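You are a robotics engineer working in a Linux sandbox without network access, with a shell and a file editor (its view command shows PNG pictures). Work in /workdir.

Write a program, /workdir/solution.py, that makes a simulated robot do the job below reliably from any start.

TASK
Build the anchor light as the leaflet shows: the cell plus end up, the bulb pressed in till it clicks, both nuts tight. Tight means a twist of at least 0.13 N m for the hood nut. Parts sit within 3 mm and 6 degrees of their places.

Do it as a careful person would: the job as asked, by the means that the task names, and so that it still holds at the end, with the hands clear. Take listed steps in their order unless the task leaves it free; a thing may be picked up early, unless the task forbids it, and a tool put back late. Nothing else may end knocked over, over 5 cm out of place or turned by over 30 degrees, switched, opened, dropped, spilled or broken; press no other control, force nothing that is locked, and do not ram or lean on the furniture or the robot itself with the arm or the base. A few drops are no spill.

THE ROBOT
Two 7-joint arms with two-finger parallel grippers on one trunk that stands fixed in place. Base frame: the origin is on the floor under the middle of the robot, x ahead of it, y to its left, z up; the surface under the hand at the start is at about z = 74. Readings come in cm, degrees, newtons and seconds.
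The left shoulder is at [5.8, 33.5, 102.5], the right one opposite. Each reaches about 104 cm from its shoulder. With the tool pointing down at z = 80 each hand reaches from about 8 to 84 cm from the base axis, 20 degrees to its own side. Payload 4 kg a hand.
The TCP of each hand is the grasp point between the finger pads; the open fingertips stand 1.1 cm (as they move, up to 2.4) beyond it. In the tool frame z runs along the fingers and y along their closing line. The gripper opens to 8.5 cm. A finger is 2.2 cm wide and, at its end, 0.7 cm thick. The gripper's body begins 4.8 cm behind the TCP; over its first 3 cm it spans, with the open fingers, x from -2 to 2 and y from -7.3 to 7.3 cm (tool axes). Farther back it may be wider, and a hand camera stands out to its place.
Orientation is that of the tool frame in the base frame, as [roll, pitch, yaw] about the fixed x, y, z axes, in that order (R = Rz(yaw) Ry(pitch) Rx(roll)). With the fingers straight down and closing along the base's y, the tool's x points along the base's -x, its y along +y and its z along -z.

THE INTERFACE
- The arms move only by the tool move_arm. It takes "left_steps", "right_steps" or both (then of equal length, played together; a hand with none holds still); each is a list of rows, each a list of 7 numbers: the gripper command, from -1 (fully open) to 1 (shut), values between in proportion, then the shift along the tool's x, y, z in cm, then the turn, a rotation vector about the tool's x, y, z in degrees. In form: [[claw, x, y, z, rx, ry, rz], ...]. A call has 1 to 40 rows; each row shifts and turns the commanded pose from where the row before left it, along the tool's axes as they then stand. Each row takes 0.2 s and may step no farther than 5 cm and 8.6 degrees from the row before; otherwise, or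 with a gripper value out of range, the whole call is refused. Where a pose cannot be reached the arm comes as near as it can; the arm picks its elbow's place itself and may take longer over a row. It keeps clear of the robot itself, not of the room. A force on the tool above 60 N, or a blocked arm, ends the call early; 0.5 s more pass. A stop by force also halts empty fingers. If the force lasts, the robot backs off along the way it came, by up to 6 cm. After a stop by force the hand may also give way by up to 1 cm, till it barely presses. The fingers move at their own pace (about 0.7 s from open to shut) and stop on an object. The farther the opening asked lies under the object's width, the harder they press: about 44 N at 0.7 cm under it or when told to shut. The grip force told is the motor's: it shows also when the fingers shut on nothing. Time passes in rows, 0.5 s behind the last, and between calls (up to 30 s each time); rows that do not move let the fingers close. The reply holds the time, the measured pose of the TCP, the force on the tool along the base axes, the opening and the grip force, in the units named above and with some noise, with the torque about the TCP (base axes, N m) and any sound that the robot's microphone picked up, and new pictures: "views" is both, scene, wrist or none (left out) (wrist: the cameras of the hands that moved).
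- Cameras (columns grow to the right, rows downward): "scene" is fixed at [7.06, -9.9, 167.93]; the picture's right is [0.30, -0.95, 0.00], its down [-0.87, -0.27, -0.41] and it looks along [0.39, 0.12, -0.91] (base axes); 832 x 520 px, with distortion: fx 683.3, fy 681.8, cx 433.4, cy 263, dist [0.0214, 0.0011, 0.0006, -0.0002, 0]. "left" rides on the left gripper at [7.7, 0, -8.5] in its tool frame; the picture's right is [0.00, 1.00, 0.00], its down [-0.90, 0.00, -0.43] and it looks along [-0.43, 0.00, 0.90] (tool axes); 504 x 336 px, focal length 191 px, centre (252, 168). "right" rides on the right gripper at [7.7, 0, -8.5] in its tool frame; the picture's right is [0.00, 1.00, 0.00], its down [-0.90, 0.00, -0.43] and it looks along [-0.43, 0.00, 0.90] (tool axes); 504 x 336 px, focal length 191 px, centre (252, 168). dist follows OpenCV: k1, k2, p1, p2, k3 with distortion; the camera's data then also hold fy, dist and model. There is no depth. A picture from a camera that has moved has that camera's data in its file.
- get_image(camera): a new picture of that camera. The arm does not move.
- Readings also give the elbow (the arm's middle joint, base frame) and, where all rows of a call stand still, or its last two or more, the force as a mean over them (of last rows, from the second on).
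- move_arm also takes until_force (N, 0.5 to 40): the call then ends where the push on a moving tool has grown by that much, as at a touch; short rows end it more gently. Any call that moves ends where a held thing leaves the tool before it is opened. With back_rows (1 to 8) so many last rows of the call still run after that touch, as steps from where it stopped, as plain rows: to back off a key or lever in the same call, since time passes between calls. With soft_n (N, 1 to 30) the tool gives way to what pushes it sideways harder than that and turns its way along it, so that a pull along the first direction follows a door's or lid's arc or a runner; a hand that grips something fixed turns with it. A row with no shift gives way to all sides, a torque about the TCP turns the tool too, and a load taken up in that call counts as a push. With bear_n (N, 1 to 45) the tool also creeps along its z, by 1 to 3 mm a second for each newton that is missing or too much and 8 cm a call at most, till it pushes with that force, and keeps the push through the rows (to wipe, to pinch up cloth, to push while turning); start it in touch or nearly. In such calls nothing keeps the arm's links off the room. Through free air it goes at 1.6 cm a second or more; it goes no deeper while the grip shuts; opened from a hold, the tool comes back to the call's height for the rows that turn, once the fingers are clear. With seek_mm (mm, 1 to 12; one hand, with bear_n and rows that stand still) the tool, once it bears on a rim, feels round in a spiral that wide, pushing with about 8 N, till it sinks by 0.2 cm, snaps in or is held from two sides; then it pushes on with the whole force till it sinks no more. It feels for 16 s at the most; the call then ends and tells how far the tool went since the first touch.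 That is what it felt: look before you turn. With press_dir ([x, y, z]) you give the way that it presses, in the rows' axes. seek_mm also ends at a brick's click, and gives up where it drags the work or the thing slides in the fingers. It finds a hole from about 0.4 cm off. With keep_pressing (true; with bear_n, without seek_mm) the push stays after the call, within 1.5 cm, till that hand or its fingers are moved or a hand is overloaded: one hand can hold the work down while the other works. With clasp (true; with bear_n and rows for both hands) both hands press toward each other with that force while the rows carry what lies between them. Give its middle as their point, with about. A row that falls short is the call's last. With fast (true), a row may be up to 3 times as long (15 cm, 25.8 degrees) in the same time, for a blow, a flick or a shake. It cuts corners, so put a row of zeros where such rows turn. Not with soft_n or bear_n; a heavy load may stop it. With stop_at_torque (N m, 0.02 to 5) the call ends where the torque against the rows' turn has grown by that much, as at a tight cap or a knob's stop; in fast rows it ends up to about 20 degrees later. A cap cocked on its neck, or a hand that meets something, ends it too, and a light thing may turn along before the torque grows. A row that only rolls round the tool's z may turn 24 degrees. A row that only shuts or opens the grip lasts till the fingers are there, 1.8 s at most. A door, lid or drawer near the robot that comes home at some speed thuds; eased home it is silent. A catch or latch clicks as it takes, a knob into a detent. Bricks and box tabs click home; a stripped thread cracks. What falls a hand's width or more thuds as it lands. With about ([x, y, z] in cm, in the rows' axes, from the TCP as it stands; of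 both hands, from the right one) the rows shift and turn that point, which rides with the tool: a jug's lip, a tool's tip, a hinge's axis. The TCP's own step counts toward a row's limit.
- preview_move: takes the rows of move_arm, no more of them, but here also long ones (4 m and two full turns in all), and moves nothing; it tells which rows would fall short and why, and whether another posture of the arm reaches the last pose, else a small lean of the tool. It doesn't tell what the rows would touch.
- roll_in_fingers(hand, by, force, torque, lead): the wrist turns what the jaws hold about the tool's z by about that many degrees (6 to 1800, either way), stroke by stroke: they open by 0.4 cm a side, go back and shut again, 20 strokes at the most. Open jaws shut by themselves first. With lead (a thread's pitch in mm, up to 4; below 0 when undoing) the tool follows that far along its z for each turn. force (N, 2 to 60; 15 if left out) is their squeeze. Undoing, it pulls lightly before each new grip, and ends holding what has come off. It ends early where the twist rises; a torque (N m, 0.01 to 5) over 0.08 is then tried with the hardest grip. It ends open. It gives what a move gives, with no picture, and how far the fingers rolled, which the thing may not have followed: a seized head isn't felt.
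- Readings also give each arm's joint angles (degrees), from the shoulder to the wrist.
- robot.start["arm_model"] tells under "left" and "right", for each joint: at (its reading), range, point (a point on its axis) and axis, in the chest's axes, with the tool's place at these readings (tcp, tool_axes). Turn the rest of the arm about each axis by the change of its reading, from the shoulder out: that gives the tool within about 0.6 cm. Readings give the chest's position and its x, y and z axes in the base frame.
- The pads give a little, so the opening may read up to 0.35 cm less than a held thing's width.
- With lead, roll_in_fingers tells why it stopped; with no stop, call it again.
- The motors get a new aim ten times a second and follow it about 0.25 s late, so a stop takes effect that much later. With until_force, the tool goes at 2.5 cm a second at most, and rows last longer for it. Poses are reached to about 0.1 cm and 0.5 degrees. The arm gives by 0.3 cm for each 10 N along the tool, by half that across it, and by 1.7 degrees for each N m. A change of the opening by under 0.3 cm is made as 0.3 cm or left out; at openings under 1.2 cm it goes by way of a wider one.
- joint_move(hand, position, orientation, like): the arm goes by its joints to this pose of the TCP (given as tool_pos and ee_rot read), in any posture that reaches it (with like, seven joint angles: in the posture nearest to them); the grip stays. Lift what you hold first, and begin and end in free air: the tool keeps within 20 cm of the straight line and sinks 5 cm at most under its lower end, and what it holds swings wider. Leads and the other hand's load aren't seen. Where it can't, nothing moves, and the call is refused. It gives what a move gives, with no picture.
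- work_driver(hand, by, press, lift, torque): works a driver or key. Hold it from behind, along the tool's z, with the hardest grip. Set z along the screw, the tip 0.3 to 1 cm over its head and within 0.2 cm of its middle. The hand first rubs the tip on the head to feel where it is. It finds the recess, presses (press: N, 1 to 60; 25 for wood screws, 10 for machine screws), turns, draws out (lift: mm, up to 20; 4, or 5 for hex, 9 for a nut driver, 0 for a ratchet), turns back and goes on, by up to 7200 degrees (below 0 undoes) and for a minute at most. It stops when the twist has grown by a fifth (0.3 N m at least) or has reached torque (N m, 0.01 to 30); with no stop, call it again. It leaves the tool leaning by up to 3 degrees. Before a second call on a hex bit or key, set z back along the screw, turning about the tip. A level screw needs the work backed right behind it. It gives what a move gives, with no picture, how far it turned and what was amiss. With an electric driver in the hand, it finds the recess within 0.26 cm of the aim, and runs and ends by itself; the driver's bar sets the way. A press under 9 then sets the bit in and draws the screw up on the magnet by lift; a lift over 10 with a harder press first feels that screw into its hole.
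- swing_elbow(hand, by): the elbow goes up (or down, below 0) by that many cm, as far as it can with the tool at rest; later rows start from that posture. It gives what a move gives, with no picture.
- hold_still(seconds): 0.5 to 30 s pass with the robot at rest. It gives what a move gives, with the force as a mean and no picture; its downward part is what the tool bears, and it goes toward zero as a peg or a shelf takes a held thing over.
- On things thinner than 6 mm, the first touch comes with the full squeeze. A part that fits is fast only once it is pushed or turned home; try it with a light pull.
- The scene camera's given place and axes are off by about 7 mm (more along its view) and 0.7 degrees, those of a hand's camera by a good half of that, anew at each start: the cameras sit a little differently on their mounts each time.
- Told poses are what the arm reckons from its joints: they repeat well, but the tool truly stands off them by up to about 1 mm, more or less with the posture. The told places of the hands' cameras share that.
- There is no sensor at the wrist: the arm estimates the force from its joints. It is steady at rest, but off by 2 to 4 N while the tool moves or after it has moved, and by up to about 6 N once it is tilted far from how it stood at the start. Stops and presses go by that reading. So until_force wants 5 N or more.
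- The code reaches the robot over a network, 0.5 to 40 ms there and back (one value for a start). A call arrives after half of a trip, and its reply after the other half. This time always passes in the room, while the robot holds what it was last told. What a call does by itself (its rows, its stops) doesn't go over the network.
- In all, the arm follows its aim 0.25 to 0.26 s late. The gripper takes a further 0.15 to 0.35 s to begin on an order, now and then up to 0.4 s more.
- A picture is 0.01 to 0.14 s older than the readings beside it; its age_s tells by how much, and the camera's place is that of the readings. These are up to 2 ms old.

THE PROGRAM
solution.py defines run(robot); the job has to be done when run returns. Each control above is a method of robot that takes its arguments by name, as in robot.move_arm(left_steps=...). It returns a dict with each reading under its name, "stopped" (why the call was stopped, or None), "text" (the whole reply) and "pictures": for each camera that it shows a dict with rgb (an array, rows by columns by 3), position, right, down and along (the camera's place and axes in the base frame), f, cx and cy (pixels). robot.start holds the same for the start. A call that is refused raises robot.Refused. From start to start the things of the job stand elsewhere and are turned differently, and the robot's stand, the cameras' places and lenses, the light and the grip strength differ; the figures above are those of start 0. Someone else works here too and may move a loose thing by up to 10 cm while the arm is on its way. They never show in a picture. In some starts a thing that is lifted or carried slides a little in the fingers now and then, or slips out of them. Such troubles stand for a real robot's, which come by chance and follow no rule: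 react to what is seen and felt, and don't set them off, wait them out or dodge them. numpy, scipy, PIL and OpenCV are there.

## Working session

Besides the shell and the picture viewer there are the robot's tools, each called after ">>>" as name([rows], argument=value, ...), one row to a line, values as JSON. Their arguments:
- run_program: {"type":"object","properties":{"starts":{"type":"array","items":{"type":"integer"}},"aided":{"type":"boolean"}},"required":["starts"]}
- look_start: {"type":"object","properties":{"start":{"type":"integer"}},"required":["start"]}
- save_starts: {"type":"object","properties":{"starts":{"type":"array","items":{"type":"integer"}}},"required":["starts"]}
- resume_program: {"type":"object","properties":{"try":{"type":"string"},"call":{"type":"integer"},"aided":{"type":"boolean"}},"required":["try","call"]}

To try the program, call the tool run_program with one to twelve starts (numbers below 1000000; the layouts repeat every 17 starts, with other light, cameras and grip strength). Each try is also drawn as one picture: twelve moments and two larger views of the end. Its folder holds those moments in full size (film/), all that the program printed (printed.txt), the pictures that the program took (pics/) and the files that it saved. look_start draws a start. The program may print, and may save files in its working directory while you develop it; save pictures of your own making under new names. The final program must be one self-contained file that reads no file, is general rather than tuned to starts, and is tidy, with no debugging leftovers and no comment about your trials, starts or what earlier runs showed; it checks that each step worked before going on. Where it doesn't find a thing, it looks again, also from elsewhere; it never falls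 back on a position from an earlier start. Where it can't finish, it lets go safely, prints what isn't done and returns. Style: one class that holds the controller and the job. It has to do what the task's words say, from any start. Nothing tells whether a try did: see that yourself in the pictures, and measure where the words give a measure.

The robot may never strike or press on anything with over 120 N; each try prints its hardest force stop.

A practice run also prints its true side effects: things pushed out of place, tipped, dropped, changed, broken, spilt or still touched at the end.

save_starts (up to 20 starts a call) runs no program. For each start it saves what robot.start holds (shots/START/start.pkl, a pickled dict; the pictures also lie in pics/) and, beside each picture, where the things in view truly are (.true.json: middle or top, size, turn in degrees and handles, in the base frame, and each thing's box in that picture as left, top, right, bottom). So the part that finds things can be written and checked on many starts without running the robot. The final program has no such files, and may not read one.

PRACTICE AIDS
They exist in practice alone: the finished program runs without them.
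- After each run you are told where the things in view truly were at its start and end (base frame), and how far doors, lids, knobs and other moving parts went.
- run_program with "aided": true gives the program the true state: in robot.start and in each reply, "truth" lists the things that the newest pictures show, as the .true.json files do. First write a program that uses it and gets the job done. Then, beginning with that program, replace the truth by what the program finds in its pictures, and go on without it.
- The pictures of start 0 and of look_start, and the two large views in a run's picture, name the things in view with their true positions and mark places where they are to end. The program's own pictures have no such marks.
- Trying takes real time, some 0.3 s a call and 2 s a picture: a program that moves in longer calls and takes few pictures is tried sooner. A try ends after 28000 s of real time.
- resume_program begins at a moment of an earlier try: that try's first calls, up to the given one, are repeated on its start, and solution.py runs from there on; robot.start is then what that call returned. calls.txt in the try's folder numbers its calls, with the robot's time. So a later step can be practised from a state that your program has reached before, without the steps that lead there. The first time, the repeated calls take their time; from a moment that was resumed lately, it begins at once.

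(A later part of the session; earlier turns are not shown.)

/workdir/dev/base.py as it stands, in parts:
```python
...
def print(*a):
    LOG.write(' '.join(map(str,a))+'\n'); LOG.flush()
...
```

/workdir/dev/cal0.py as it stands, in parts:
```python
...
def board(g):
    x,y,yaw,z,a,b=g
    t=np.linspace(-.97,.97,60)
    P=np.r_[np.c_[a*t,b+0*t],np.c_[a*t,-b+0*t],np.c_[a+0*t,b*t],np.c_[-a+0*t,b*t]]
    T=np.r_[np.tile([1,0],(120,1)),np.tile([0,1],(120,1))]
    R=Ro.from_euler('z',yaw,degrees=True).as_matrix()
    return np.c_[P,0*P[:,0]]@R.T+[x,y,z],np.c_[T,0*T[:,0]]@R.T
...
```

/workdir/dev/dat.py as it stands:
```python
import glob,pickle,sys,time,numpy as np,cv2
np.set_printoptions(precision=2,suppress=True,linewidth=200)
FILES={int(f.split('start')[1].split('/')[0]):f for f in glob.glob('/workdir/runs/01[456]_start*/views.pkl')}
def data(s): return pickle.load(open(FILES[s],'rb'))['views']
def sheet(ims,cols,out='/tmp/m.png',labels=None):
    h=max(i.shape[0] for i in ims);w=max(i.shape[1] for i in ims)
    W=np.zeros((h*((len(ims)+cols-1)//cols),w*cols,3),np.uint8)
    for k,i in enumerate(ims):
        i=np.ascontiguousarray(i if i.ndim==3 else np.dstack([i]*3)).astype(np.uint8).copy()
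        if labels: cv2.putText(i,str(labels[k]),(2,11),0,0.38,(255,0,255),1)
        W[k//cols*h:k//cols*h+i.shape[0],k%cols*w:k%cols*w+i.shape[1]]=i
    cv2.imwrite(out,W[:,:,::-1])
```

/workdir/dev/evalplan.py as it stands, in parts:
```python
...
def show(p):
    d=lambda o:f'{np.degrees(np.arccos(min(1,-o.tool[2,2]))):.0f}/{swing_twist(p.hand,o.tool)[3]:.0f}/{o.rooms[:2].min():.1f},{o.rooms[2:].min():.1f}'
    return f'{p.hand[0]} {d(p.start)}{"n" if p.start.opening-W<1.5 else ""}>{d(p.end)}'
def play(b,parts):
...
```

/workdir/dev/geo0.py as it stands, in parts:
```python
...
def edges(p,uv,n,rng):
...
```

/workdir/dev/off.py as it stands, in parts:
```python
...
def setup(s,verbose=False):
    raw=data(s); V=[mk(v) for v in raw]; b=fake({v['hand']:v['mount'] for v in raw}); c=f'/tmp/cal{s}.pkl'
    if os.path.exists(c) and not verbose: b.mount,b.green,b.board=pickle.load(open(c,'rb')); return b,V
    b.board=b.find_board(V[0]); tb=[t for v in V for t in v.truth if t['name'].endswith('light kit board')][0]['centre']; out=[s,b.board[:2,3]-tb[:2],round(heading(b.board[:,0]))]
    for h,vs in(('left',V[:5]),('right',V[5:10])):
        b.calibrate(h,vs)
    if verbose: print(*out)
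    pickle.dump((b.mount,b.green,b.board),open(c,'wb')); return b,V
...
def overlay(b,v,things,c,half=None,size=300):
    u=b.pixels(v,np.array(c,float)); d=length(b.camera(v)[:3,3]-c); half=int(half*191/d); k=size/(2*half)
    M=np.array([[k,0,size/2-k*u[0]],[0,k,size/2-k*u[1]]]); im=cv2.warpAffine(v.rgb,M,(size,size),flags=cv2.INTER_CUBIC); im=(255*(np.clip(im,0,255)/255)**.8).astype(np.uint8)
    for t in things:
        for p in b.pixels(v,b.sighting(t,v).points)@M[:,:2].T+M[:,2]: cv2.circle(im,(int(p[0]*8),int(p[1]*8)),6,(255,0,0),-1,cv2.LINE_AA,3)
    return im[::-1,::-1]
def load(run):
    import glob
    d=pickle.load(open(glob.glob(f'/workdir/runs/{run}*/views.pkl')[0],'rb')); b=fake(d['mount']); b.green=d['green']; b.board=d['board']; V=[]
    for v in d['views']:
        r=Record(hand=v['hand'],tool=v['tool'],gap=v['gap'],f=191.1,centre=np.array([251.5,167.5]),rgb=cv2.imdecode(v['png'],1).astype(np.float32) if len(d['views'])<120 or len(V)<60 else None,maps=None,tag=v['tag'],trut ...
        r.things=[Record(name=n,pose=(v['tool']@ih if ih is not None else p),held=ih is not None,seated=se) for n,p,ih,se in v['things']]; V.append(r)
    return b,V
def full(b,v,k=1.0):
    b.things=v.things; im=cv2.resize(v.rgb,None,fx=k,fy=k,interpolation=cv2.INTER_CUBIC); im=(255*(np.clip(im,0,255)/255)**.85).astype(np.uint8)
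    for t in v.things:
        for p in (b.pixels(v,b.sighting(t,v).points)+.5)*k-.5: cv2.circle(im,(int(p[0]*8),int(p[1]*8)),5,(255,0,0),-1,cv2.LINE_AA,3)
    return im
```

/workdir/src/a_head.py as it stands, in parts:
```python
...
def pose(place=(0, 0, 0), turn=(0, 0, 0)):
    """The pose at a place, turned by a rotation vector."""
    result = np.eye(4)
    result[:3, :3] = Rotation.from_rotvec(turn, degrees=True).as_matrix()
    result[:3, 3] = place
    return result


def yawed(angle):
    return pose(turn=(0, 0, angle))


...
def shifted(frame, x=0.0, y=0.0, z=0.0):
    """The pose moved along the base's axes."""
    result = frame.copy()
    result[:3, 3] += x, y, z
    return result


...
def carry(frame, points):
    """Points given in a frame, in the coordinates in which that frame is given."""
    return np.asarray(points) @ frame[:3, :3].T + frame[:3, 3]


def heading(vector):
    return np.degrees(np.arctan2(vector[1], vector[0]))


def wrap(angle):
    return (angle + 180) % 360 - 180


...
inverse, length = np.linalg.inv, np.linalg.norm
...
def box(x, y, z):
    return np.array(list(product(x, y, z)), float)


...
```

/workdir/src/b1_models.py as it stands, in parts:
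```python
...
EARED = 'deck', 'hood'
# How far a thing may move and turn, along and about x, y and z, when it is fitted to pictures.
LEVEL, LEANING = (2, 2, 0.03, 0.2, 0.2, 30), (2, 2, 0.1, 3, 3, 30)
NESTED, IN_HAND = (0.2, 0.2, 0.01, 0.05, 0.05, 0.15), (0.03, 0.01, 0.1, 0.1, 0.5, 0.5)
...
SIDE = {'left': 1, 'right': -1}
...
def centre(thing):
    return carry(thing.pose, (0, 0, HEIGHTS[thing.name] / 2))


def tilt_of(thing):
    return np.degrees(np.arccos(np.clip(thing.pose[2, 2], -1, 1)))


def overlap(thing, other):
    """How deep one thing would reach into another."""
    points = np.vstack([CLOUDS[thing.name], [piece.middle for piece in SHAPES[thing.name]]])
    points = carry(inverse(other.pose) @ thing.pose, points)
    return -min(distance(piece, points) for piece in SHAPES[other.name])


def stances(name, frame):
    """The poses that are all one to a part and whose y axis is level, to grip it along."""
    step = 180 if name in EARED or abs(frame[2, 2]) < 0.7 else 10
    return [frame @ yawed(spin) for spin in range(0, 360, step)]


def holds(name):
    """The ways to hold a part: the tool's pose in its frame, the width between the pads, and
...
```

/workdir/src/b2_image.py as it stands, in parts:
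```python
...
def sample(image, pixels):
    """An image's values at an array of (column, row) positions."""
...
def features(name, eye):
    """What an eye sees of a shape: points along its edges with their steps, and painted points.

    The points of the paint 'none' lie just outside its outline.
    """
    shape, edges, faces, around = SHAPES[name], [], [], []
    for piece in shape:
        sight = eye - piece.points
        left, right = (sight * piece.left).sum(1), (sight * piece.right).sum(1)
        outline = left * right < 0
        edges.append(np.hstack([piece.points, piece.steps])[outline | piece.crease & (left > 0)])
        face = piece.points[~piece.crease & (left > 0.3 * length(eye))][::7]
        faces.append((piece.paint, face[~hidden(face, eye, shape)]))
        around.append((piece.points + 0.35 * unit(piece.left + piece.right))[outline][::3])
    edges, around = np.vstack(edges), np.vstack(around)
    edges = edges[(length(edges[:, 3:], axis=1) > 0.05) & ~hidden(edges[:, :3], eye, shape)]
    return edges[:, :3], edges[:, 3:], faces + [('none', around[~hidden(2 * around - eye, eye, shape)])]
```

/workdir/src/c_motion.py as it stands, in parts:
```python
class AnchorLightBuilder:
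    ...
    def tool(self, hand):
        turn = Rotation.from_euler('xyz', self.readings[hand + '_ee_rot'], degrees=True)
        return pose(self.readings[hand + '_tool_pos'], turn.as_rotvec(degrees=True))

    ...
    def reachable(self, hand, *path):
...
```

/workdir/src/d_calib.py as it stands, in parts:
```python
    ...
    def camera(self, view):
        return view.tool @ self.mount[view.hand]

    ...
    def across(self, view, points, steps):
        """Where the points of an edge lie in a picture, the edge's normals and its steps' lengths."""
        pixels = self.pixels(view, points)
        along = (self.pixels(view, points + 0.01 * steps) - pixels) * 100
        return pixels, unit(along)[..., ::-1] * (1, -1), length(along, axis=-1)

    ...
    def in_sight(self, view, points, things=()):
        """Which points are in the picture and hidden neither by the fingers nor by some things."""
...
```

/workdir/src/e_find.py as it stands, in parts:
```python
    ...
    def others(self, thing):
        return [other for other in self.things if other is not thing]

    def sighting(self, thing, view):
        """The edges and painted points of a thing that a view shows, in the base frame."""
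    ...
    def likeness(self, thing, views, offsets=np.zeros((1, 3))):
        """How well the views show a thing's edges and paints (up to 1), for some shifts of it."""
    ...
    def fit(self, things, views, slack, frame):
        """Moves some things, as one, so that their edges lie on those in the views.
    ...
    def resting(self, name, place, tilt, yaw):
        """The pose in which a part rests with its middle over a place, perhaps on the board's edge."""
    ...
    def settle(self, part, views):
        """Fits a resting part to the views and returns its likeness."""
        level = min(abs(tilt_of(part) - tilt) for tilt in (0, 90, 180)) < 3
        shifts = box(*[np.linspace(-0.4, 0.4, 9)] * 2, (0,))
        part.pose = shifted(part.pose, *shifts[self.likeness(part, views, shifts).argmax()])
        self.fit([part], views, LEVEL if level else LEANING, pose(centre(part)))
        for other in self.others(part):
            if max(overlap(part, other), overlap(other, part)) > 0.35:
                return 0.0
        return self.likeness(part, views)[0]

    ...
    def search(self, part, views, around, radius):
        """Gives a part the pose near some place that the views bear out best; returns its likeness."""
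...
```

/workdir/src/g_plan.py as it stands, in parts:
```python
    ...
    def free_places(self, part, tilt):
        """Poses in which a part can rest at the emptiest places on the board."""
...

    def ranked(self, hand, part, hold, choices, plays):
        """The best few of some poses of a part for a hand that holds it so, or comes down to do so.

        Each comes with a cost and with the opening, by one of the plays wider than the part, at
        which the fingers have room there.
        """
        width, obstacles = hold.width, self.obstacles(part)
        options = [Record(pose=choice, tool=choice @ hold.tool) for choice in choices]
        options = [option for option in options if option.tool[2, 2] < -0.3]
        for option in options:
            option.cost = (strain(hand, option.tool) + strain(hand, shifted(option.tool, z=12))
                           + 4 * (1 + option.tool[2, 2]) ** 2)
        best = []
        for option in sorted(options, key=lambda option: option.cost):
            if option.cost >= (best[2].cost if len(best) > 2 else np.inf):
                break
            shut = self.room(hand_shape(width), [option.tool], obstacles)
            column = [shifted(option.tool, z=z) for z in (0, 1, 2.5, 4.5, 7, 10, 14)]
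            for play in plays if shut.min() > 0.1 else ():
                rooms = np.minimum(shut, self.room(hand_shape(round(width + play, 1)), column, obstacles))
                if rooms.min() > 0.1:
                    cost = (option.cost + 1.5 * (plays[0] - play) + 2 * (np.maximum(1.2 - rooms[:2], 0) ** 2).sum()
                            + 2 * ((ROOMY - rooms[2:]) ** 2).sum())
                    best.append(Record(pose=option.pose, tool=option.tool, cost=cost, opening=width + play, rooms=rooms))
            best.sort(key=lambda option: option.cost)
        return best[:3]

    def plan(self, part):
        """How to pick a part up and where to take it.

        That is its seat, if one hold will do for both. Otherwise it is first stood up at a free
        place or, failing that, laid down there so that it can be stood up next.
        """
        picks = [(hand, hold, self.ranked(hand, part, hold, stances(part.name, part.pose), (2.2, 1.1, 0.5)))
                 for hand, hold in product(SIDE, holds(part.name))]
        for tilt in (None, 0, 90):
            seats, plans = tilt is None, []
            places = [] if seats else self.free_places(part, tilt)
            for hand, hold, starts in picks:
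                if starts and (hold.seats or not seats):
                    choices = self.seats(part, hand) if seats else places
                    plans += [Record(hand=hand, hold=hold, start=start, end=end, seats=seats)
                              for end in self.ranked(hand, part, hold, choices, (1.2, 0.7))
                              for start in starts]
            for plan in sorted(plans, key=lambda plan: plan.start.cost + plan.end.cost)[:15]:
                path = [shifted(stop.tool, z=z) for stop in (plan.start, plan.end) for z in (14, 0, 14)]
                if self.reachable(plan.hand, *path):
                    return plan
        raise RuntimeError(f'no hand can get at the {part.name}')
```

```bash
cd /workdir; cp -r src /tmp/src_bak1; python3 - <<'E'
import re
def sub(f,a,b):
    s=open(f).read(); assert s.count(a)==1,(f,a,s.count(a)); open(f,'w').write(s.replace(a,b))
sub('src/e_find.py','''        self.fit([part], views, LEVEL if level else LEANING, pose(centre(part)))
        for other in self.others(part):
            if max(overlap(part, other), overlap(other, part)) > 0.35:
                return 0.0
''','''        spin = 0.01 if is_round(part.name, part.pose) else 30
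        self.fit([part], views, (*(LEVEL if level else LEANING), spin), pose(centre(part)))
        for other in self.others(part):
            if overlap(part, other) > 0.35 or other.name != 'fixtures' and overlap(other, part) > 0.35:
                return 0.0
''')
sub('src/b1_models.py','LEVEL, LEANING = (2, 2, 0.03, 0.2, 0.2, 30), (2, 2, 0.1, 3, 3, 30)','LEVEL, LEANING = (2, 2, 0.03, 0.2, 0.2), (2, 2, 0.1, 3, 3)')
sub('src/b1_models.py','''def stances(name, frame):
    """The poses that are all one to a part and whose y axis is level, to grip it along."""
    step = 180 if name in EARED or abs(frame[2, 2]) < 0.7 else 10
    return [frame @ yawed(spin) for spin in range(0, 360, step)]
''','''def is_round(name, frame):
    """Whether a thing in some pose looks the same from all sides."""
    return name not in ('base', *EARED) and abs(frame[2, 2]) > 0.7


def stances(name, frame):
    """The poses that are all one to a part and whose y axis is level, to grip it along."""
    return [frame @ yawed(spin) for spin in range(0, 360, 10 if is_round(name, frame) else 180)]
''')
sub('src/g_plan.py','def ranked(self, hand, part, hold, choices, plays):','def ranked(self, hand, part, hold, choices, plays, least=0.2):')
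sub('src/g_plan.py','''        Each comes with a cost and with the opening, by one of the plays wider than the part, at
        which the fingers have room there.
''','''        Each comes with a cost and with the opening, by one of the plays wider than the part, at
        which the hand has the least room asked for and the fingers half of that.
''')
sub('src/g_plan.py','''            for play in plays if shut.min() > 0.1 else ():''','''            for play in plays if shut.min() > least / 2 else ():''')
sub('src/g_plan.py','''                if rooms.min() > 0.1:''','''                if rooms[:2].min() > least / 2 and rooms[2:].min() > least:''')
s=open('src/g_plan.py').read()
i=s.index("        picks = [(hand, hold")
s=s[:i]+'''        for least in (0.9, 0.4):
            picks = [(hand, hold, self.ranked(hand, part, hold, stances(part.name, part.pose), (2.2, 1.1, 0.5), least))
                     for hand, hold in product(SIDE, holds(part.name))]
            for tilt in (None, 0, 90):
                seats, plans = tilt is None, []
                places = [] if seats else self.free_places(part, tilt)
                for hand, hold, starts in picks:
                    if starts and (hold.seats or not seats):
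                        choices = self.seats(part, hand) if seats else places
                        plans += [Record(hand=hand, hold=hold, start=start, end=end, seats=seats)
                                  for end in self.ranked(hand, part, hold, choices, (1.2, 0.7))
                                  for start in starts]
                for plan in sorted(plans, key=lambda plan: plan.start.cost + plan.end.cost)[:15]:
                    path = [shifted(stop.tool, z=z) for stop in (plan.start, plan.end) for z in (14, 0, 14)]
                    if self.reachable(plan.hand, *path):
                        return plan
        raise RuntimeError(f'no hand can get at the {part.name}')
'''
open('src/g_plan.py','w').write(s)
sub('dev/evalplan.py',"{d(p.end)}'","{d(p.end)}'")
E
OMP_NUM_THREADS=1 timeout 570 python3 dev/evalplan.py
```

```text
17 cell r 0/-118/1.8,1.8>0/-100/0.3,0.6 | deck l 0/179/1.8,1.8>0/90/1.2,1.8 | bulb l 35/227/0.6,1.8>55/190/0.2,1.0 | lens r 0/-141/1.8,1.8>0/-120/1.8,1.8 | hood r 0/-134/1.8,1.8>0/-140/1.2,1.8 | nut l 0/99/1.1,1.8>0/135/0.4,1.8 | nut r 0/-93/0.9,1.6n>0/-45/0.4,1.8 14s
18 cell r 0/-119/1.8,1.8>0/-100/0.3,0.6 | deck l 0/193/1.8,1.8>0/80/1.2,1.7 | bulb l 0/223/0.5,1.8>0/150/1.4,1.8 + l 45/240/0.5,1.7>45/180/0.3,1.2 | lens r 1/-129/1.8,1.8>0/-120/1.8,1.8 | hood r 0/-101/1.8,1.8>0/-170/1.1,1.8 | nut l 0/124/1.8,1.8>0/135/0.4,1.8 | nut r 0/-90/0.7,1.4n>0/-45/0.4,1.8 16s
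19 cell r 35/-0/0.9,1.8>55/-80/1.8,1.8 + l 0/130/1.8,1.8>0/100/0.3,0.6 | deck r 0/-105/1.8,1.8>0/-100/1.2,1.7 | bulb l 0/172/1.1,1.8>0/150/1.4,1.8 + l 45/240/0.5,1.7>45/180/0.3,1.2 | lens r 0/-149/1.8,1.8>0/-120/1.8,1.8 | hood r 0/-158/1.8,1.8>0/-120/1.8,1.8 | nut r 0/-184/1.8,1.8>0/-45/0.4,1.8 | nut r 20/-238/1.2,1.3>20/-150/1.8,1.8 + r 0/-140/1.8,1.8>0/-45/0.4,1.8 24s
20 cell r 0/-120/1.8,1.8>0/-100/0.3,0.6 | deck l 0/70/1.8,1.8>0/110/1.2,1.6 | bulb r 0/-149/0.5,1.8>0/-150/1.4,1.8 + r 35/-60/0.6,1.8>55/-10/0.2,1.1 | lens r 0/-131/1.8,1.8>0/-120/1.8,1.8 | hood r 0/-146/1.8,1.8>0/-80/1.8,1.8 | nut l 0/121/1.8,1.8>0/135/0.4,1.8 | nut r 0/-18/0.9,1.8>0/-45/0.4,1.8 16s
21 cell l 0/113/1.8,1.8>0/100/0.3,0.6 | deck l 0/163/1.8,1.8>0/90/1.2,1.8 | bulb l 20/101/0.5,1.8n>70/30/0.1,0.4 | lens l 0/131/1.8,1.8>0/120/1.8,1.8 | hood r 0/-114/1.8,1.8>0/-130/1.7,1.8 | nut r 0/-140/1.7,1.8>0/-45/0.4,1.8 | nut r 0/-140/1.8,1.8>0/-45/0.4,1.8 14s
22 cell l 0/120/1.8,1.8>0/100/0.3,0.6 | deck r 13/-91/1.8,1.8>0/-100/1.2,1.7 | bulb l 35/110/0.6,1.8>55/10/0.2,1.0 | lens l 0/120/1.8,1.8>0/120/1.8,1.8 | hood r 0/-127/1.8,1.8>0/-140/1.2,1.8 | nut l 0/169/1.8,1.3>0/135/0.4,1.8 | nut r 20/-207/1.2,1.1>20/-30/1.8,1.8 + r 0/-130/1.8,1.8>0/-45/0.4,1.8 17s
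23 cell l 0/133/1.8,1.8>0/100/0.3,0.6 | deck l 0/102/1.1,1.6>0/90/1.2,1.8 | bulb l 45/248/0.6,1.8n>45/180/0.3,1.2 | lens r 0/-151/1.8,1.8>0/-120/1.8,1.8 | hood r 0/-115/1.8,1.8>0/-140/1.2,1.8 | nut r 0/-196/0.9,1.8>0/-45/0.4,1.8 | nut r 20/-212/1.0,1.6>20/-30/1.8,1.7 + r 0/-140/1.8,1.8>0/-45/0.4,1.8 16s
24 cell r 0/-111/1.8,1.8>0/-100/0.3,0.6 | deck l 0/114/1.8,1.8>0/100/1.2,1.7 | bulb l 0/63/0.5,1.8>0/150/1.4,1.8 + l 35/60/0.6,1.8>55/10/0.2,1.0 | lens l 0/112/1.8,1.8>0/120/1.8,1.8 | hood r 0/-103/1.8,1.8>0/-140/1.2,1.8 | nut l 0/123/1.8,1.8>0/135/0.4,1.8 | nut l 0/102/1.1,1.8>0/135/0.4,1.8 15s
25 cell l 0/124/1.8,1.8>0/100/0.3,0.6 | deck l 0/175/1.8,1.8>0/80/1.2,1.7 | bulb l 0/234/1.1,1.8>0/120/1.4,1.8 + r 20/-240/0.9,1.8>70/-30/0.1,0.3 | lens r 0/-125/1.7,1.8>0/-120/1.8,1.8 | hood r 0/-161/1.8,1.8>0/-100/1.8,1.8 | nut r 0/-161/0.9,1.8>0/-45/0.4,1.8 | nut r 0/-141/1.8,1.8>0/-45/0.4,1.8 15s
26 cell l 0/133/1.8,1.8>0/100/0.3,0.6 | deck l 0/148/1.8,1.5>0/70/1.2,1.6 | bulb l 0/205/0.9,1.8>0/150/1.4,1.8 + l 45/240/0.5,1.7>45/180/0.3,1.2 | lens l 0/129/1.8,1.8>0/120/1.8,1.8 | hood l 0/120/1.8,1.8>0/170/1.1,1.8 | nut r 0/-138/1.8,1.8>0/-45/0.4,1.8 | nut l 0/35/0.7,1.4>0/135/0.4,1.8 13s
27 cell r 0/-103/1.8,1.8>0/-100/0.3,0.6 | deck r 0/-85/1.8,1.8>0/-100/1.2,1.7 | bulb l 45/254/0.6,1.8>45/180/0.3,1.2 | lens r 0/-139/1.8,1.8>0/-120/1.8,1.8 | hood r 0/-107/1.8,1.8>0/-170/1.1,1.8 | nut l 0/26/0.6,1.6>0/135/0.4,1.8 | nut r 0/-143/0.8,1.8>0/-45/0.4,1.8 15s
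28 cell r 45/-179/1.1,1.8>45/-210/1.8,1.8 + l 0/120/1.8,1.8>0/100/0.3,0.6 | deck l 0/161/1.8,1.8>0/90/1.2,1.8 | bulb l 0/170/1.4,1.8>0/30/1.4,1.8 + l 20/120/0.9,1.8>70/30/0.1,0.4 | lens l 0/120/1.8,1.8>0/120/1.8,1.8 | hood l 0/143/1.8,1.8>0/100/1.8,1.8 | nut l 0/121/1.8,1.8>0/135/0.4,1.8 | nut l 0/120/0.9,1.8>0/135/0.4,1.8 18s
29 cell l 0/134/1.8,1.8>0/100/0.3,0.6 | deck l 0/77/1.8,1.8>0/110/1.2,1.6 | bulb r 20/-43/0.5,1.8n>70/-20/0.1,1.1 | lens r 0/-130/1.8,1.8>0/-120/1.8,1.8 | hood l 0/126/1.8,1.4>0/120/1.8,1.8 | nut l 0/103/1.1,1.8>0/135/0.4,1.8 | nut l 0/98/1.7,1.8>0/135/0.4,1.8 15s
30 cell l 1/144/1.8,1.8>0/100/0.3,0.6 | deck l 0/61/1.8,1.8>0/70/1.2,1.6 | bulb r 35/-144/0.6,1.8>55/-10/0.2,1.1 | lens r 1/-131/1.8,1.8>0/-120/1.8,1.8 | hood r 0/-161/1.8,1.8>0/-100/1.8,1.8 | nut l 0/10/0.7,1.5>0/135/0.4,1.8 | nut l 0/129/0.9,1.7>0/135/0.4,1.8 13s
31 cell r 0/-93/1.8,1.8>0/-100/0.3,0.6 | deck r 0/-131/1.8,1.8>0/-100/1.2,1.7 | bulb r 0/-37/0.5,1.8>0/-150/1.4,1.8 + r 20/-240/0.9,1.8>70/-20/0.1,1.1 | lens r 0/-134/1.8,1.8>0/-120/1.8,1.8 | hood r 0/-167/1.8,1.8>0/-80/1.8,1.8 | nut r 0/-153/0.9,1.8>0/-45/0.4,1.8 | nut r 20/-121/0.5,1.8n>20/-160/1.8,1.8 + l 0/130/1.8,1.8>0/135/0.4,1.8 19s
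32 cell l 0/117/1.8,1.8>0/100/0.3,0.6 | deck r 0/-98/1.8,1.8>0/-100/1.2,1.7 | bulb r 20/-134/0.9,1.8>70/-20/0.1,1.1 | lens r 0/-151/1.8,1.8>0/-120/1.8,1.8 | hood r 0/-154/1.8,1.8>0/-90/1.8,1.8 | nut r 0/-181/1.3,1.8>0/-45/0.4,1.8 | nut r 0/-32/0.7,1.6>0/-45/0.4,1.8 15s
33 cell l 0/131/1.8,1.8>0/100/0.3,0.6 | deck l 0/155/1.8,1.8>0/100/1.2,1.7 | bulb l 0/221/0.5,1.8n>0/120/1.4,1.8 + l 35/120/0.6,1.8>55/10/0.2,1.0 | lens r 0/-140/1.8,1.8>0/-120/1.8,1.8 | hood l 0/50/1.8,1.8>0/140/1.2,1.8 | nut l 0/121/1.8,1.8>0/135/0.4,1.8 | nut l 0/129/0.9,1.8>0/135/0.4,1.8 12s
```

```bash
cd /workdir; cat src/g_plan.py | sed -n 24,80p; grep -n "def pick" -A22 src/h_job.py
```

```text
            part.name, self.resting(part.name, carry(self.board, place), tilt, yaw * np.sign(place[1])))]

    def ranked(self, hand, part, hold, choices, plays, least=0.2):
        """The best few of some poses of a part for a hand that holds it so, or comes down to do so.

        Each comes with a cost and with the opening, by one of the plays wider than the part, at
        which the hand has the least room asked for and the fingers half of that.
        """
        width, obstacles = hold.width, self.obstacles(part)
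        options = [Record(pose=choice, tool=choice @ hold.tool) for choice in choices]
        options = [option for option in options if option.tool[2, 2] < -0.3]
        for option in options:
            option.cost = (strain(hand, option.tool) + strain(hand, shifted(option.tool, z=12))
                           + 4 * (1 + option.tool[2, 2]) ** 2)
        best = []
        for option in sorted(options, key=lambda option: option.cost):
            if option.cost >= (best[2].cost if len(best) > 2 else np.inf):
                break
            shut = self.room(hand_shape(width), [option.tool], obstacles)
            column = [shifted(option.tool, z=z) for z in (0, 1, 2.5, 4.5, 7, 10, 14)]
            for play in plays if shut.min() > least / 2 else ():
                rooms = np.minimum(shut, self.room(hand_shape(round(width + play, 1)), column, obstacles))
                if rooms[:2].min() > least / 2 and rooms[2:].min() > least:
                    cost = (option.cost + 1.5 * (plays[0] - play) + 2 * (np.maximum(1.2 - rooms[:2], 0) ** 2).sum()
                            + 2 * ((ROOMY - rooms[2:]) ** 2).sum())
                    best.append(Record(pose=option.pose, tool=option.tool, cost=cost, opening=width + play, rooms=rooms))
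            best.sort(key=lambda option: option.cost)
        return best[:3]

    def plan(self, part):
        """How to pick a part up and where to take it.

        That is its seat, if one hold will do for both. Otherwise it is first stood up at a free
        place or, failing that, laid down there so that it can be stood up next.
        """
        for least in (0.9, 0.4):
            picks = [(hand, hold, self.ranked(hand, part, hold, stances(part.name, part.pose), (2.2, 1.1, 0.5), least))
                     for hand, hold in product(SIDE, holds(part.name))]
            for tilt in (None, 0, 90):
                seats, plans = tilt is None, []
                places = [] if seats else self.free_places(part, tilt)
                for hand, hold, starts in picks:
                    if starts and (hold.seats or not seats):
                        choices = self.seats(part, hand) if seats else places
                        plans += [Record(hand=hand, hold=hold, start=start, end=end, seats=seats)
                                  for end in self.ranked(hand, part, hold, choices, (1.2, 0.7))
                                  for start in starts]
                for plan in sorted(plans, key=lambda plan: plan.start.cost + plan.end.cost)[:15]:
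                    path = [shifted(stop.tool, z=z) for stop in (plan.start, plan.end) for z in (14, 0, 14)]
                    if self.reachable(plan.hand, *path):
                        return plan
        raise RuntimeError(f'no hand can get at the {part.name}')
12:    def pick(self, part, plan):
13-        """Takes a last look at a part from just above it, grips it and lifts it."""
14-        hand = part.hand = plan.hand
15-        part.pose, part.hold = plan.start.pose, plan.hold
16-        self.opening[hand], last = plan.start.opening, centre(part)
17-        self.travel(hand, shifted(plan.start.tool, z=4))
18-        if self.settle(part, [self.look(hand)]) < LIKELY - 0.07 or length(centre(part) - last) > 0.45:
19-            raise RuntimeError(f'the {part.name} has been moved')
20-        tool = part.pose @ plan.hold.tool
21-        self.move(hand, shifted(tool, z=3))
22-        if self.lower(hand, tool, 0.4, 8) > 0.3:
23-            raise RuntimeError(f'the fingers met something beside the {part.name}')
24-        part.in_hand = inverse(self.tool(hand)) @ part.pose
25-        part.in_hand[1, 3] = inverse(plan.hold.tool)[1, 3]
26-        self.grip(hand, plan.hold.width - PARTS[part.name].squeeze)
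27-        self.check_grip(part)
28-        self.held = part
29-        self.lift(hand, 7)
30-        self.check_grip(part)
31-
32-    def aim(self, part, goal, height):
33-        """Carries the held part over a goal and sees there how it sits in the fingers."""
34-        self.travel(part.hand, shifted(goal, z=height) @ inverse(part.in_hand))
```

```bash
cd /workdir; cat > /tmp/fp.py <<'E'
exec(open('/workdir/dev/off.py').read())
from multiprocessing import Pool
cv2.setNumThreads(1)
def comps(self,thing,views):
    sums, counts = np.zeros(3), np.array([15.0, 5.0, 5.0]); 
    for view in views:
        seen, maps = self.sighting(thing, view), self.maps(view)
        _, normals, lengths = self.across(view, seen.points, seen.steps)
        grain = sample(maps.grain, self.pixels(view, seen.points))
        wanted = np.c_[normals[:, 0] ** 2 - normals[:, 1] ** 2, 2 * normals.prod(1)]
        sums[0] += (grain * wanted).sum(1) @ lengths; counts[0] += lengths.sum()
        for paint in set(seen.paints):
            pixels = self.pixels(view, seen.faces[seen.paints == paint])
            sums[1 + (paint == 'none')] += sample(maps.paints[paint], pixels).sum(); counts[1 + (paint == 'none')] += len(pixels)
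    return sums/counts
def near(b,V,p):
    spot=centre(p); n=[v for v in V if b.in_sight(v,spot[None],b.others(p))[0]]
    return sorted(n,key=lambda v:length(b.camera(v)[:3,3]-spot))[:4]
def one(s):
    b,V=setup(s); S=V[:10]; parts=pickle.load(open(f'/tmp/world{s}.pkl','rb'))
    b.light=[Record(name='base',pose=b.board@yawed(90))]; b.things=[Record(name='fixtures',pose=b.board),*b.light]+parts
    out=[f'{s} true '+' '.join(f'{comps(b,p,near(b,S,p))}t{tilt_of(p):.0f}' for p in parts[-2:])]
    p=Record(name='nut',pose=b.board); sc=b.search(p,S,b.board[:2,3],48)
    out.append(f'false {sc:.2f} {comps(b,p,near(b,S,p))} t{tilt_of(p):.0f} at {carry(inverse(b.board),centre(p))[:2]}')
    return ' | '.join(out)
with Pool(2) as P:
    for r in P.imap(one,sorted(FILES)): print(r,flush=True)
b,V=load('021_start36')
for i in (56,58,60,64,68,72):
    v=V[i]; 
    if v.rgb is None: continue
    b.things=V[i+1].things; p=[t for t in b.things if t.name=='nut' and not t.seated][0]
    print(i,v.tag,comps(b,p,V[i-1:i+1]),tilt_of(p))
E
OMP_NUM_THREADS=1 timeout 570 python3 /tmp/fp.py
```

```text
17 true [0.79 0.7  0.89]t0 [0.6  0.48 0.88]t0 | false 0.42 [0.31 0.49 0.72] t90 at [-13.87  19.07]
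18 true [0.75 0.61 0.86]t0 [0.59 0.49 0.71]t0 | false 0.42 [0.36 0.72 0.  ] t90 at [-45.35  29.01]
19 true [0.79 0.63 0.56]t0 [0.8  0.65 0.32]t0 | false 0.38 [0.3  0.37 0.68] t90 at [-13.83  13.49]
20 true [0.64 0.35 0.85]t0 [0.53 0.49 0.73]t0 | false 0.44 [0.42 0.7  0.  ] t90 at [-46.88 -34.67]
21 true [0.79 0.75 0.76]t0 [0.78 0.68 0.75]t0 | false 0.45 [0.44 0.7  0.  ] t90 at [-47.87  32.46]
22 true [0.75 0.63 0.82]t0 [0.73 0.6  0.66]t0 | false 0.37 [0.26 0.76 0.  ] t90 at [-42.88  24.79]
23 true [0.8  0.62 0.65]t0 [0.78 0.59 0.44]t0 | false 0.46 [0.46 0.67 0.  ] t90 at [-45.74  33.69]
24 true [0.81 0.73 0.79]t0 [0.66 0.53 0.68]t0 | false 0.40 [0.36 0.67 0.01] t90 at [-43.52  43.41]
25 true [0.57 0.68 0.7 ]t0 [0.66 0.37 0.91]t0 | false 0.42 [0.37 0.72 0.  ] t90 at [-40.05  28.93]
26 true [0.67 0.39 0.91]t0 [0.58 0.52 0.81]t0 | false 0.40 [0.24 0.4  0.42] t180 at [-13.61  14.11]
27 true [0.55 0.52 0.64]t0 [0.46 0.56 0.71]t0 | false 0.40 [0.34 0.72 0.  ] t90 at [-40.49  44.05]
28 true [0.81 0.79 0.8 ]t0 [0.66 0.6  0.8 ]t0 | false 0.48 [0.51 0.68 0.  ] t90 at [-47.11 -49.63]
29 true [0.7  0.53 0.69]t0 [0.69 0.39 0.92]t0 | false 0.38 [0.29 0.73 0.  ] t0 at [-32.97 -34.51]
30 true [0.53 0.57 0.72]t0 [0.56 0.48 0.66]t0 | false 0.43 [0.4 0.7 0. ] t90 at [-45.02 -35.92]
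31 true [0.7  0.76 0.77]t0 [0.42 0.39 0.78]t0 | false 0.40 [0.3  0.44 0.69] t90 at [-13.84  19.14]
32 true [0.8  0.77 0.81]t0 [0.51 0.51 0.8 ]t0 | false 0.44 [0.34 0.48 0.72] t90 at [-13.36  22.66]
33 true [0.77 0.65 0.76]t0 [0.63 0.5  0.64]t0 | false 0.38 [0.27 0.77 0.  ] t90 at [-47.18  30.37]
56 inspect [0.37 0.66 0.5 ] 89.9844456806713
58 inspect [0.36 0.74 0.54] 90.05262550988834
60 inspect [0.38 0.75 0.58] 90.05857169513243
64 inspect [0.36 0.69 0.87] 90.01973382816797
68 inspect [0.39 0.7  0.82] 90.07297555039553
72 inspect [0.45 0.71 0.78] 90.03418209478562
```

```bash
cd /workdir; cat > /tmp/ly.py <<'E'
exec(open('/workdir/dev/off.py').read())
b,V=load('021_start36')
d=pickle.load(open('/workdir/runs/021_start36/views.pkl','rb'))
ims=[];lab=[]
for i,j in ((59,61),(60,61),(61,61),(63,65),(64,65),(65,65),(67,69),(68,69),(69,69),(71,73),(72,73),(73,73)):
    v=V[i]; v.rgb=cv2.imdecode(d['views'][i]['png'],1).astype(np.float32)
    b.things=V[j].things; p=[t for t in b.things if t.name=='nut' and not t.seated][0]
    t=min([t for t in v.truth if t['name'].endswith('nut')],key=lambda t:length(centre(p)-t['centre']))
    ims.append(overlay(b,v,[],centre(p),2.5,220)); ims.append(overlay(b,v,[p],centre(p),2.5,220)); lab+=[f'{i} y{t["yaw"]:.0f} t{t["tilt"]}',f'dir {heading(p.pose[:,2]):.0f}']
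sheet(ims,6,labels=lab)
E
python3 /tmp/ly.py
```

```text
(no output)
```

View /tmp/m.png

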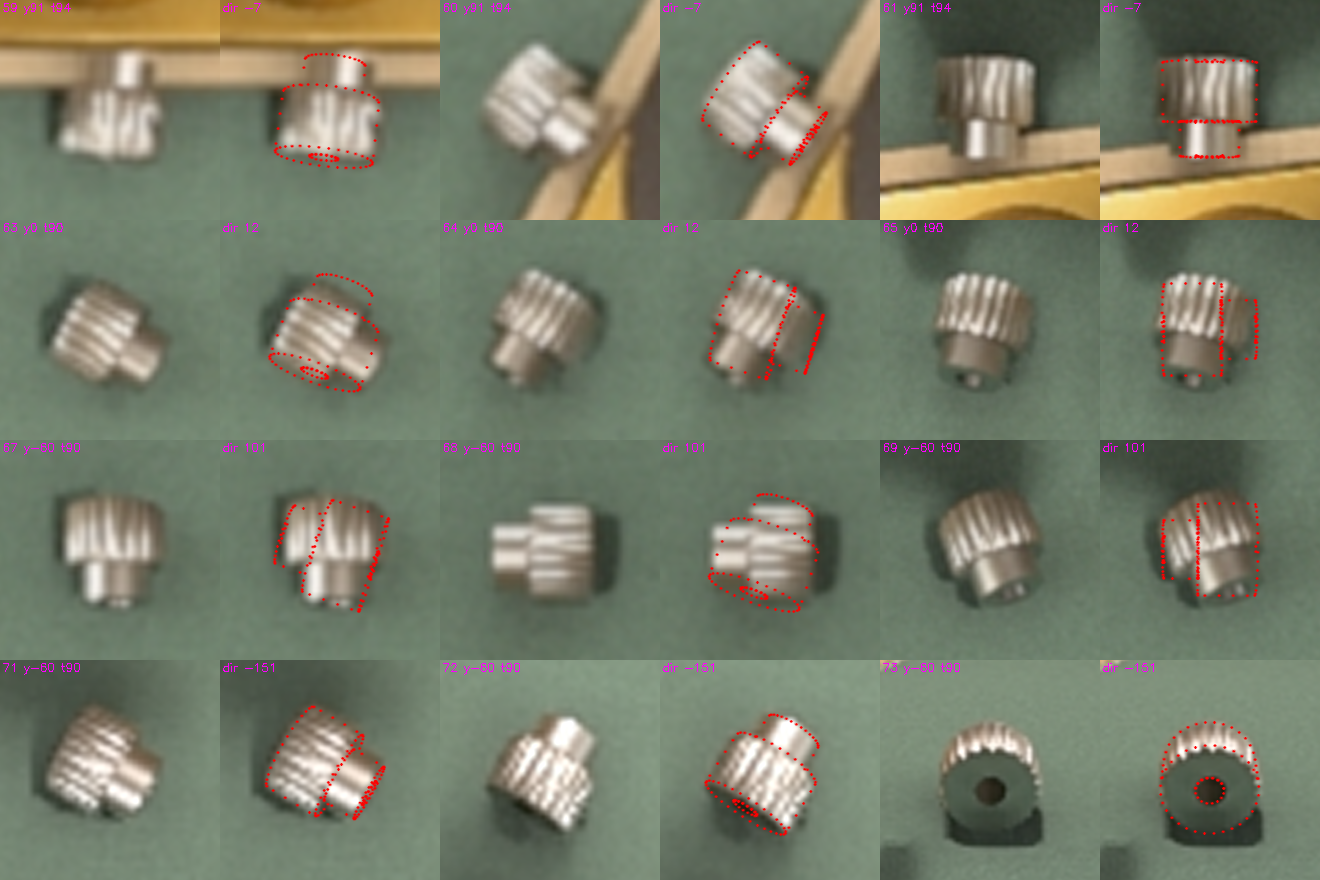

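```bash
cd /workdir; cat dev/evalclose.py; cat > /tmp/ly2.py <<'E'
exec(open('/workdir/dev/off.py').read())
b,V=load('021_start36')
d=pickle.load(open('/workdir/runs/021_start36/views.pkl','rb'))
for i,j in ((55,57),(57,59),(59,61),(63,65),(67,69),(71,73),(75,77)):
    for k in (i,i+1): V[k].rgb=cv2.imdecode(d['views'][k]['png'],1).astype(np.float32)
    b.things=V[j].things; p=[t for t in b.things if t.name=='nut' and not t.seated][0]
    p.pose=shifted(p.pose,1,1)
    s=b.search(p,V[i:i+2],centre(p),13)
    t=min([t for t in V[i].truth if t['name'].endswith('nut')],key=lambda t:length(centre(p)-t['centre']))
    print(i,f'{s:.2f}',centre(p)-t['centre'],round(tilt_of(p)),t['tilt'],round(wrap(heading(p.pose[:,2])-t['yaw']+90)))
b,V=setup(31); parts=pickle.load(open(f'/tmp/world31.pkl','rb'))
b.light=[Record(name='base',pose=b.board@yawed(90))]; b.things=[Record(name='fixtures',pose=b.board),*b.light]+parts; p=parts[-1]
for W in (V[:10],[v for v in V[10:] if length(v.tool[:2,3]-centre(p)[:2])<6][:2]):
    if not W: continue
    s=b.search(p,W,centre(p),13); t=min([t for v in W for t in v.truth if t['name'].endswith('nut')],key=lambda t:length(centre(p)-t['centre']))
    print(31,len(W),f'{s:.2f}',centre(p)-t['centre'],round(tilt_of(p)),t['tilt'],round(wrap(heading(p.pose[:,2])-t['yaw']+90)))
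E
python3 /tmp/ly2.py
python3 - <<'E'
def sub(f,a,b):
    s=open(f).read(); assert s.count(a)==1,(f,a,s.count(a)); open(f,'w').write(s.replace(a,b))
sub('src/b2_image.py','''        edges.append(np.hstack([piece.points, piece.steps])[outline | piece.crease & (left > 0)])
''','''        lines = np.hstack([piece.points, piece.steps])
        edges.append(lines[outline | piece.crease & (left > 0)])
        if name == 'nut':       # its knurl shows as lines along its side
            edges.append(lines[(abs(piece.steps[:, 2]) > 0.3) & (left > 0.7 * length(eye))][::4])
''')
E
echo; python3 /tmp/ly2.py
```

```text
exec(open('/workdir/dev/off.py').read())
from multiprocessing import Pool
cv2.setNumThreads(1)
def one(s):
    t0=time.time(); b,V=setup(s); out=[]; rec=[]
    for i,v in enumerate(V):
        if not v.tag.endswith('_near'): continue
        far=V[i-1]; name=v.tag[:-5].rstrip('01'); T=truths([v])
        c=[t for t in T if t.name==name]
        if not c: out.append(name+' gone'); continue
        t=min(c,key=lambda t:length(centre(t)[:2]-v.tool[:2,3]))
        tf=[x for x in truths([far]) if x.name==name]; moved=not tf or min(length(centre(x)-centre(t)) for x in tf)>.15
        b.things=[x for x in T if x is not t and x.t['tilt']<45]+[Record(name='fixtures',pose=b.board)]
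        res=[]
        for vs in ([far],[v],[far,v]):
            if moved and len(vs)+(vs[0] is far)>1: res.append('moved'); continue
            p=Record(name=name,pose=np.eye(4)); sc=b.search(p,vs,v.tool[:2,3],5)
            e=(centre(p)-centre(t)); et=e@v.tool[:3,:3]
            tilt=round(tilt_of(p)); ye=wrap(2*(heading(p.pose[:,0])-t.t['yaw']))/2 if name in EARED else 0
            bad=length(e)>.25 or abs(tilt-t.t['tilt'])>20 or abs(ye)>2.5
            res.append(f"{sc:.2f}"+(f"**e{length(e):.2f} t{tilt}/{t.t['tilt']} y{ye:.0f}**" if bad else ''))
            rec.append((s,name,len(vs)+(vs[0] is v)*0+(len(vs)==2),vs[0] is v,t.t['tilt'],*et,ye,sc))
        out.append(name+' '+','.join(res))
    return f'{s} '+' | '.join(out)+f' {time.time()-t0:.0f}s',rec
if __name__=='__main__':
    R=[]
    with Pool(2) as P:
        for r,rec in P.imap(one,[int(a) for a in sys.argv[1:]] or sorted(FILES)): print(r,flush=True); R+=rec
    for name in PARTS:
        for lab,f in (('far',lambda r:r[2]==1 and not r[3]),('near',lambda r:r[3]),('both',lambda r:r[2]==3)):
            a=np.array([r[5:] for r in R if r[1]==name and f(r)]); a=a[length(a[:,:3],axis=1)<.5]
            print(name,lab,len(a),a.mean(0),a.std(0))
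55 0.48 [ 0.2  -0.19  0.02] 90 94 -9
57 0.50 [ 0.1  -0.15  0.03] 90 94 -7
59 0.52 [ 0.09 -0.11  0.03] 90 94 -8
63 0.54 [ 0.12 -0.    0.  ] 0 90 150
67 0.56 [ 0.07 -0.28  0.01] 90 90 -109
71 0.60 [0.07 0.07 0.03] 90 90 -1
75 0.81 [ 0.12 -0.1   0.01] 0 0 161
31 10 0.47 [-0.42  0.16  0.  ] 0 90 94
31 2 0.51 [0.05 0.05 0.02] 0 90 148

55 0.46 [0.18 0.04 0.01] 0 94 95
57 0.42 [ 0.11 -0.05  0.03] 90 94 -5
59 0.44 [ 0.09 -0.05  0.03] 90 94 -10
63 0.54 [ 0.12 -0.    0.  ] 0 90 150
67 0.51 [ 0.14 -0.15  0.01] 0 90 -129
71 0.51 [ 0.15 -0.11  0.01] 0 90 58
75 0.81 [ 0.12 -0.1   0.01] 0 0 161
31 10 0.45 [-0.43  0.15  0.01] 0 90 100
31 2 0.51 [0.05 0.05 0.02] 0 90 147
```

```bash
cd /workdir; cat > /tmp/ly3.py <<'E'
exec(open('/workdir/dev/off.py').read())
b,V=load('021_start36')
d=pickle.load(open('/workdir/runs/021_start36/views.pkl','rb'))
ims=[];lab=[]
def crop(b,v,img,c,half=2.5,size=200):
    u=b.pixels(v,np.array(c,float)); dd=length(b.camera(v)[:3,3]-c); half=int(half*191/dd); k=size/(2*half)
    M=np.array([[k,0,size/2-k*u[0]],[0,k,size/2-k*u[1]]]); return cv2.warpAffine(img,M,(size,size),flags=cv2.INTER_NEAREST),M
for i,j in ((59,61),(63,65),(64,65),(67,69),(68,69),(71,73)):
    v=V[i]; v.rgb=cv2.imdecode(d['views'][i]['png'],1).astype(np.float32)
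    b.things=V[j].things; p=[t for t in b.things if t.name=='nut' and not t.seated][0]
    t=min([t for t in v.truth if t['name'].endswith('nut')],key=lambda t:length(centre(p)-t['centre']))
    p.pose=b.resting('nut',np.array(t['centre'])+(.08,0,0),90,t['yaw']-90); m=b.maps(v)
    rgb,M=crop(b,v,v.rgb,centre(p)); g,_=crop(b,v,m.grain,centre(p)); pa,_=crop(b,v,np.dstack([m.paints['pale'],m.paints['none'],m.paints['hole']])*255,centre(p))
    hsv=np.dstack([(np.degrees(np.arctan2(g[...,1],g[...,0]))%360)/2,np.full(g.shape[:2],255),length(g,axis=2)*255]).astype(np.uint8)
    o=rgb.clip(0,255).astype(np.uint8).copy(); s=b.sighting(p,v)
    for q in b.pixels(v,s.points)@M[:,:2].T+M[:,2]: cv2.circle(o,(int(q[0]),int(q[1])),1,(255,0,0),-1)
    for q,n in zip(b.pixels(v,s.faces)@M[:,:2].T+M[:,2],s.paints): cv2.circle(o,(int(q[0]),int(q[1])),2,(0,0,255) if n=='none' else (255,255,0),-1)
    ims.append([rgb.clip(0,255),o,cv2.cvtColor(hsv,cv2.COLOR_HSV2RGB),pa]); print(i,b.likeness(p,[v]))
sheet([r[k] for k in range(4) for r in ims],6)
E
python3 /tmp/ly3.py
```

```text
59 [0.42]
63 [0.46]
64 [0.42]
67 [0.39]
68 [0.41]
71 [0.43]
```

View /tmp/m.png

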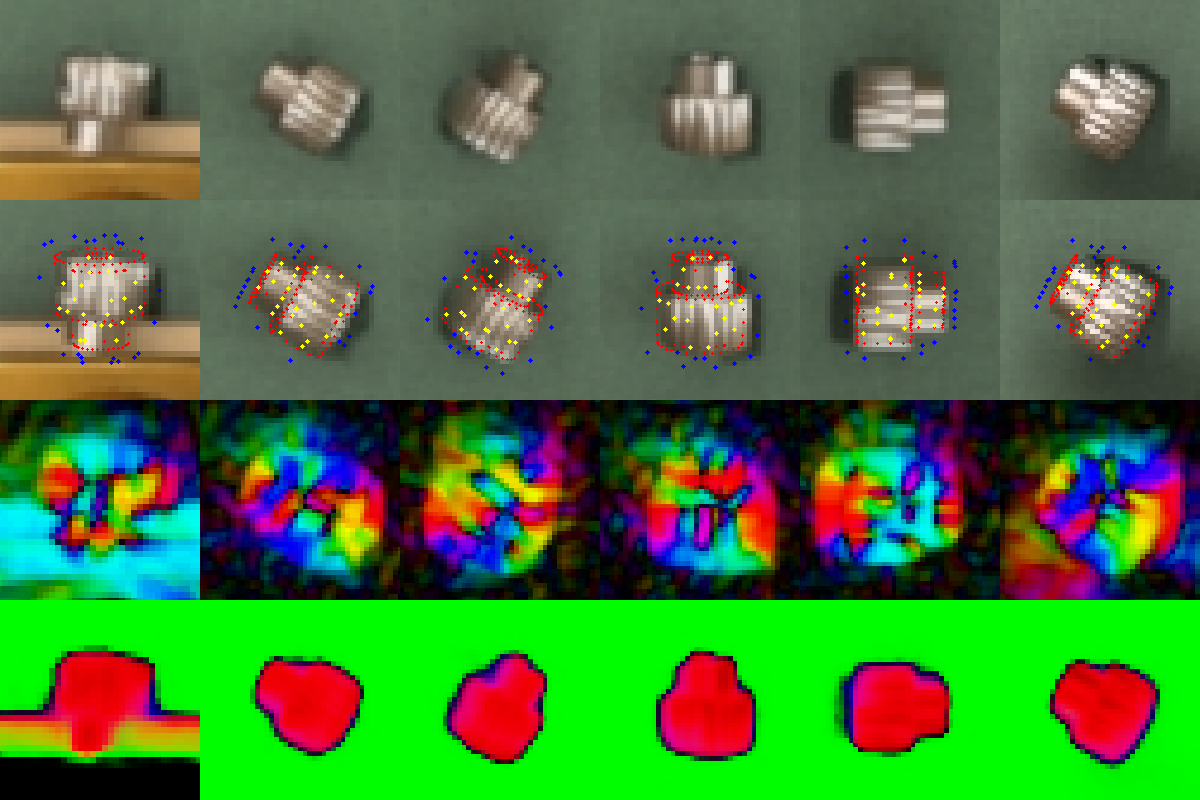

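```bash
cd /workdir; cp /tmp/src_bak1/b2_image.py src/b2_image.py; cat > /tmp/ly4.py <<'E'
exec(open('/workdir/dev/off.py').read())
b,V=load('021_start36')
d=pickle.load(open('/workdir/runs/021_start36/views.pkl','rb'))
def table(b,p,W,t):
    out={}
    for tilt,yaw in [(0,0),(180,0)]+[(90,t['yaw']-90+k) for k in range(0,360,30)]:
        p.pose=b.resting('nut',np.array(t['centre']),tilt,yaw); sh=box(*[np.linspace(-.6,.6,13)]*2,(0,)); p.pose=shifted(p.pose,*sh[b.likeness(p,W,sh).argmax()])
        s=b.settle(p,W); dv=round(wrap(heading(p.pose[:,2])-t['yaw']+90))
        k=('up' if tilt==0 else 'down' if tilt==180 else 'true' if abs(dv)<20 else 'wrong')
        if s>out.get(k,(0,))[0]: out[k]=(s,dv)
    return ' '.join(f'{k} {s:.2f}'+(f'({dv})' if k in('true','wrong') else '') for k,(s,dv) in sorted(out.items()))
for I,j in (((55,56),57),((59,60),61),((61,),61),((63,64),65),((65,),65),((67,68),69),((69,),69),((71,72),73),((73,),73),((75,76),77),((77,),77)):
    for k in I: V[k].rgb=cv2.imdecode(d['views'][k]['png'],1).astype(np.float32)
    b.things=V[j].things; p=[t for t in b.things if t.name=='nut' and not t.seated][0]; keep=p.pose
    t=min([t for t in V[I[0]].truth if t['name'].endswith('nut')],key=lambda t:length(centre(p)-t['centre']))
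    print(I,t['tilt'],table(b,p,[V[k] for k in I],t)); p.pose=keep
b,V=setup(31); parts=pickle.load(open(f'/tmp/world31.pkl','rb'))
b.light=[Record(name='base',pose=b.board@yawed(90))]; b.things=[Record(name='fixtures',pose=b.board),*b.light]+parts; p=parts[-1]
W=[v for v in V[10:] if length(v.tool[:2,3]-centre(p)[:2])<6][:2]
t=min([t for v in W for t in v.truth if t['name'].endswith('nut')],key=lambda t:length(centre(p)-t['centre']))
for w in (W[:1],W[1:],W): print(31,[v.tool[2,3].round() for v in w],t['tilt'],table(b,p,w,t))
E
python3 /tmp/ly4.py
```

```text
(55, 56) 94 down 0.46 true 0.48(-8) up 0.46 wrong 0.46(-114)
(59, 60) 94 down 0.42 true 0.52(-7) up 0.41 wrong 0.48(-23)
(61,) 94 down 0.38 true 0.46(-8) up 0.32 wrong 0.49(-112)
(63, 64) 90 down 0.49 true 0.54(-4) up 0.54 wrong 0.51(86)
(65,) 90 down 0.47 true 0.48(-1) up 0.49 wrong 0.53(94)
(67, 68) 90 down 0.45 true 0.56(-1) up 0.51 wrong 0.56(-108)
(69,) 90 down 0.48 true 0.52(-1) up 0.50 wrong 0.54(113)
(71, 72) 90 down 0.45 true 0.60(-1) up 0.51 wrong 0.52(105)
(73,) 90 down 0.33 true 0.52(4) up 0.42 wrong 0.42(-179)
(75, 76) 0 down 0.71 true 0.50(-2) up 0.81 wrong 0.57(147)
(77,) 0 down 0.52 true 0.45(17) up 0.70 wrong 0.53(-166)
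31 [np.float64(87.0)] 90 down 0.48 true 0.49(-2) up 0.50 wrong 0.48(108)
31 [np.float64(81.0)] 90 down 0.46 true 0.48(0) up 0.46 wrong 0.46(-103)
31 [np.float64(87.0), np.float64(81.0)] 90 down 0.49 true 0.51(-1) up 0.52 wrong 0.50(115)
```

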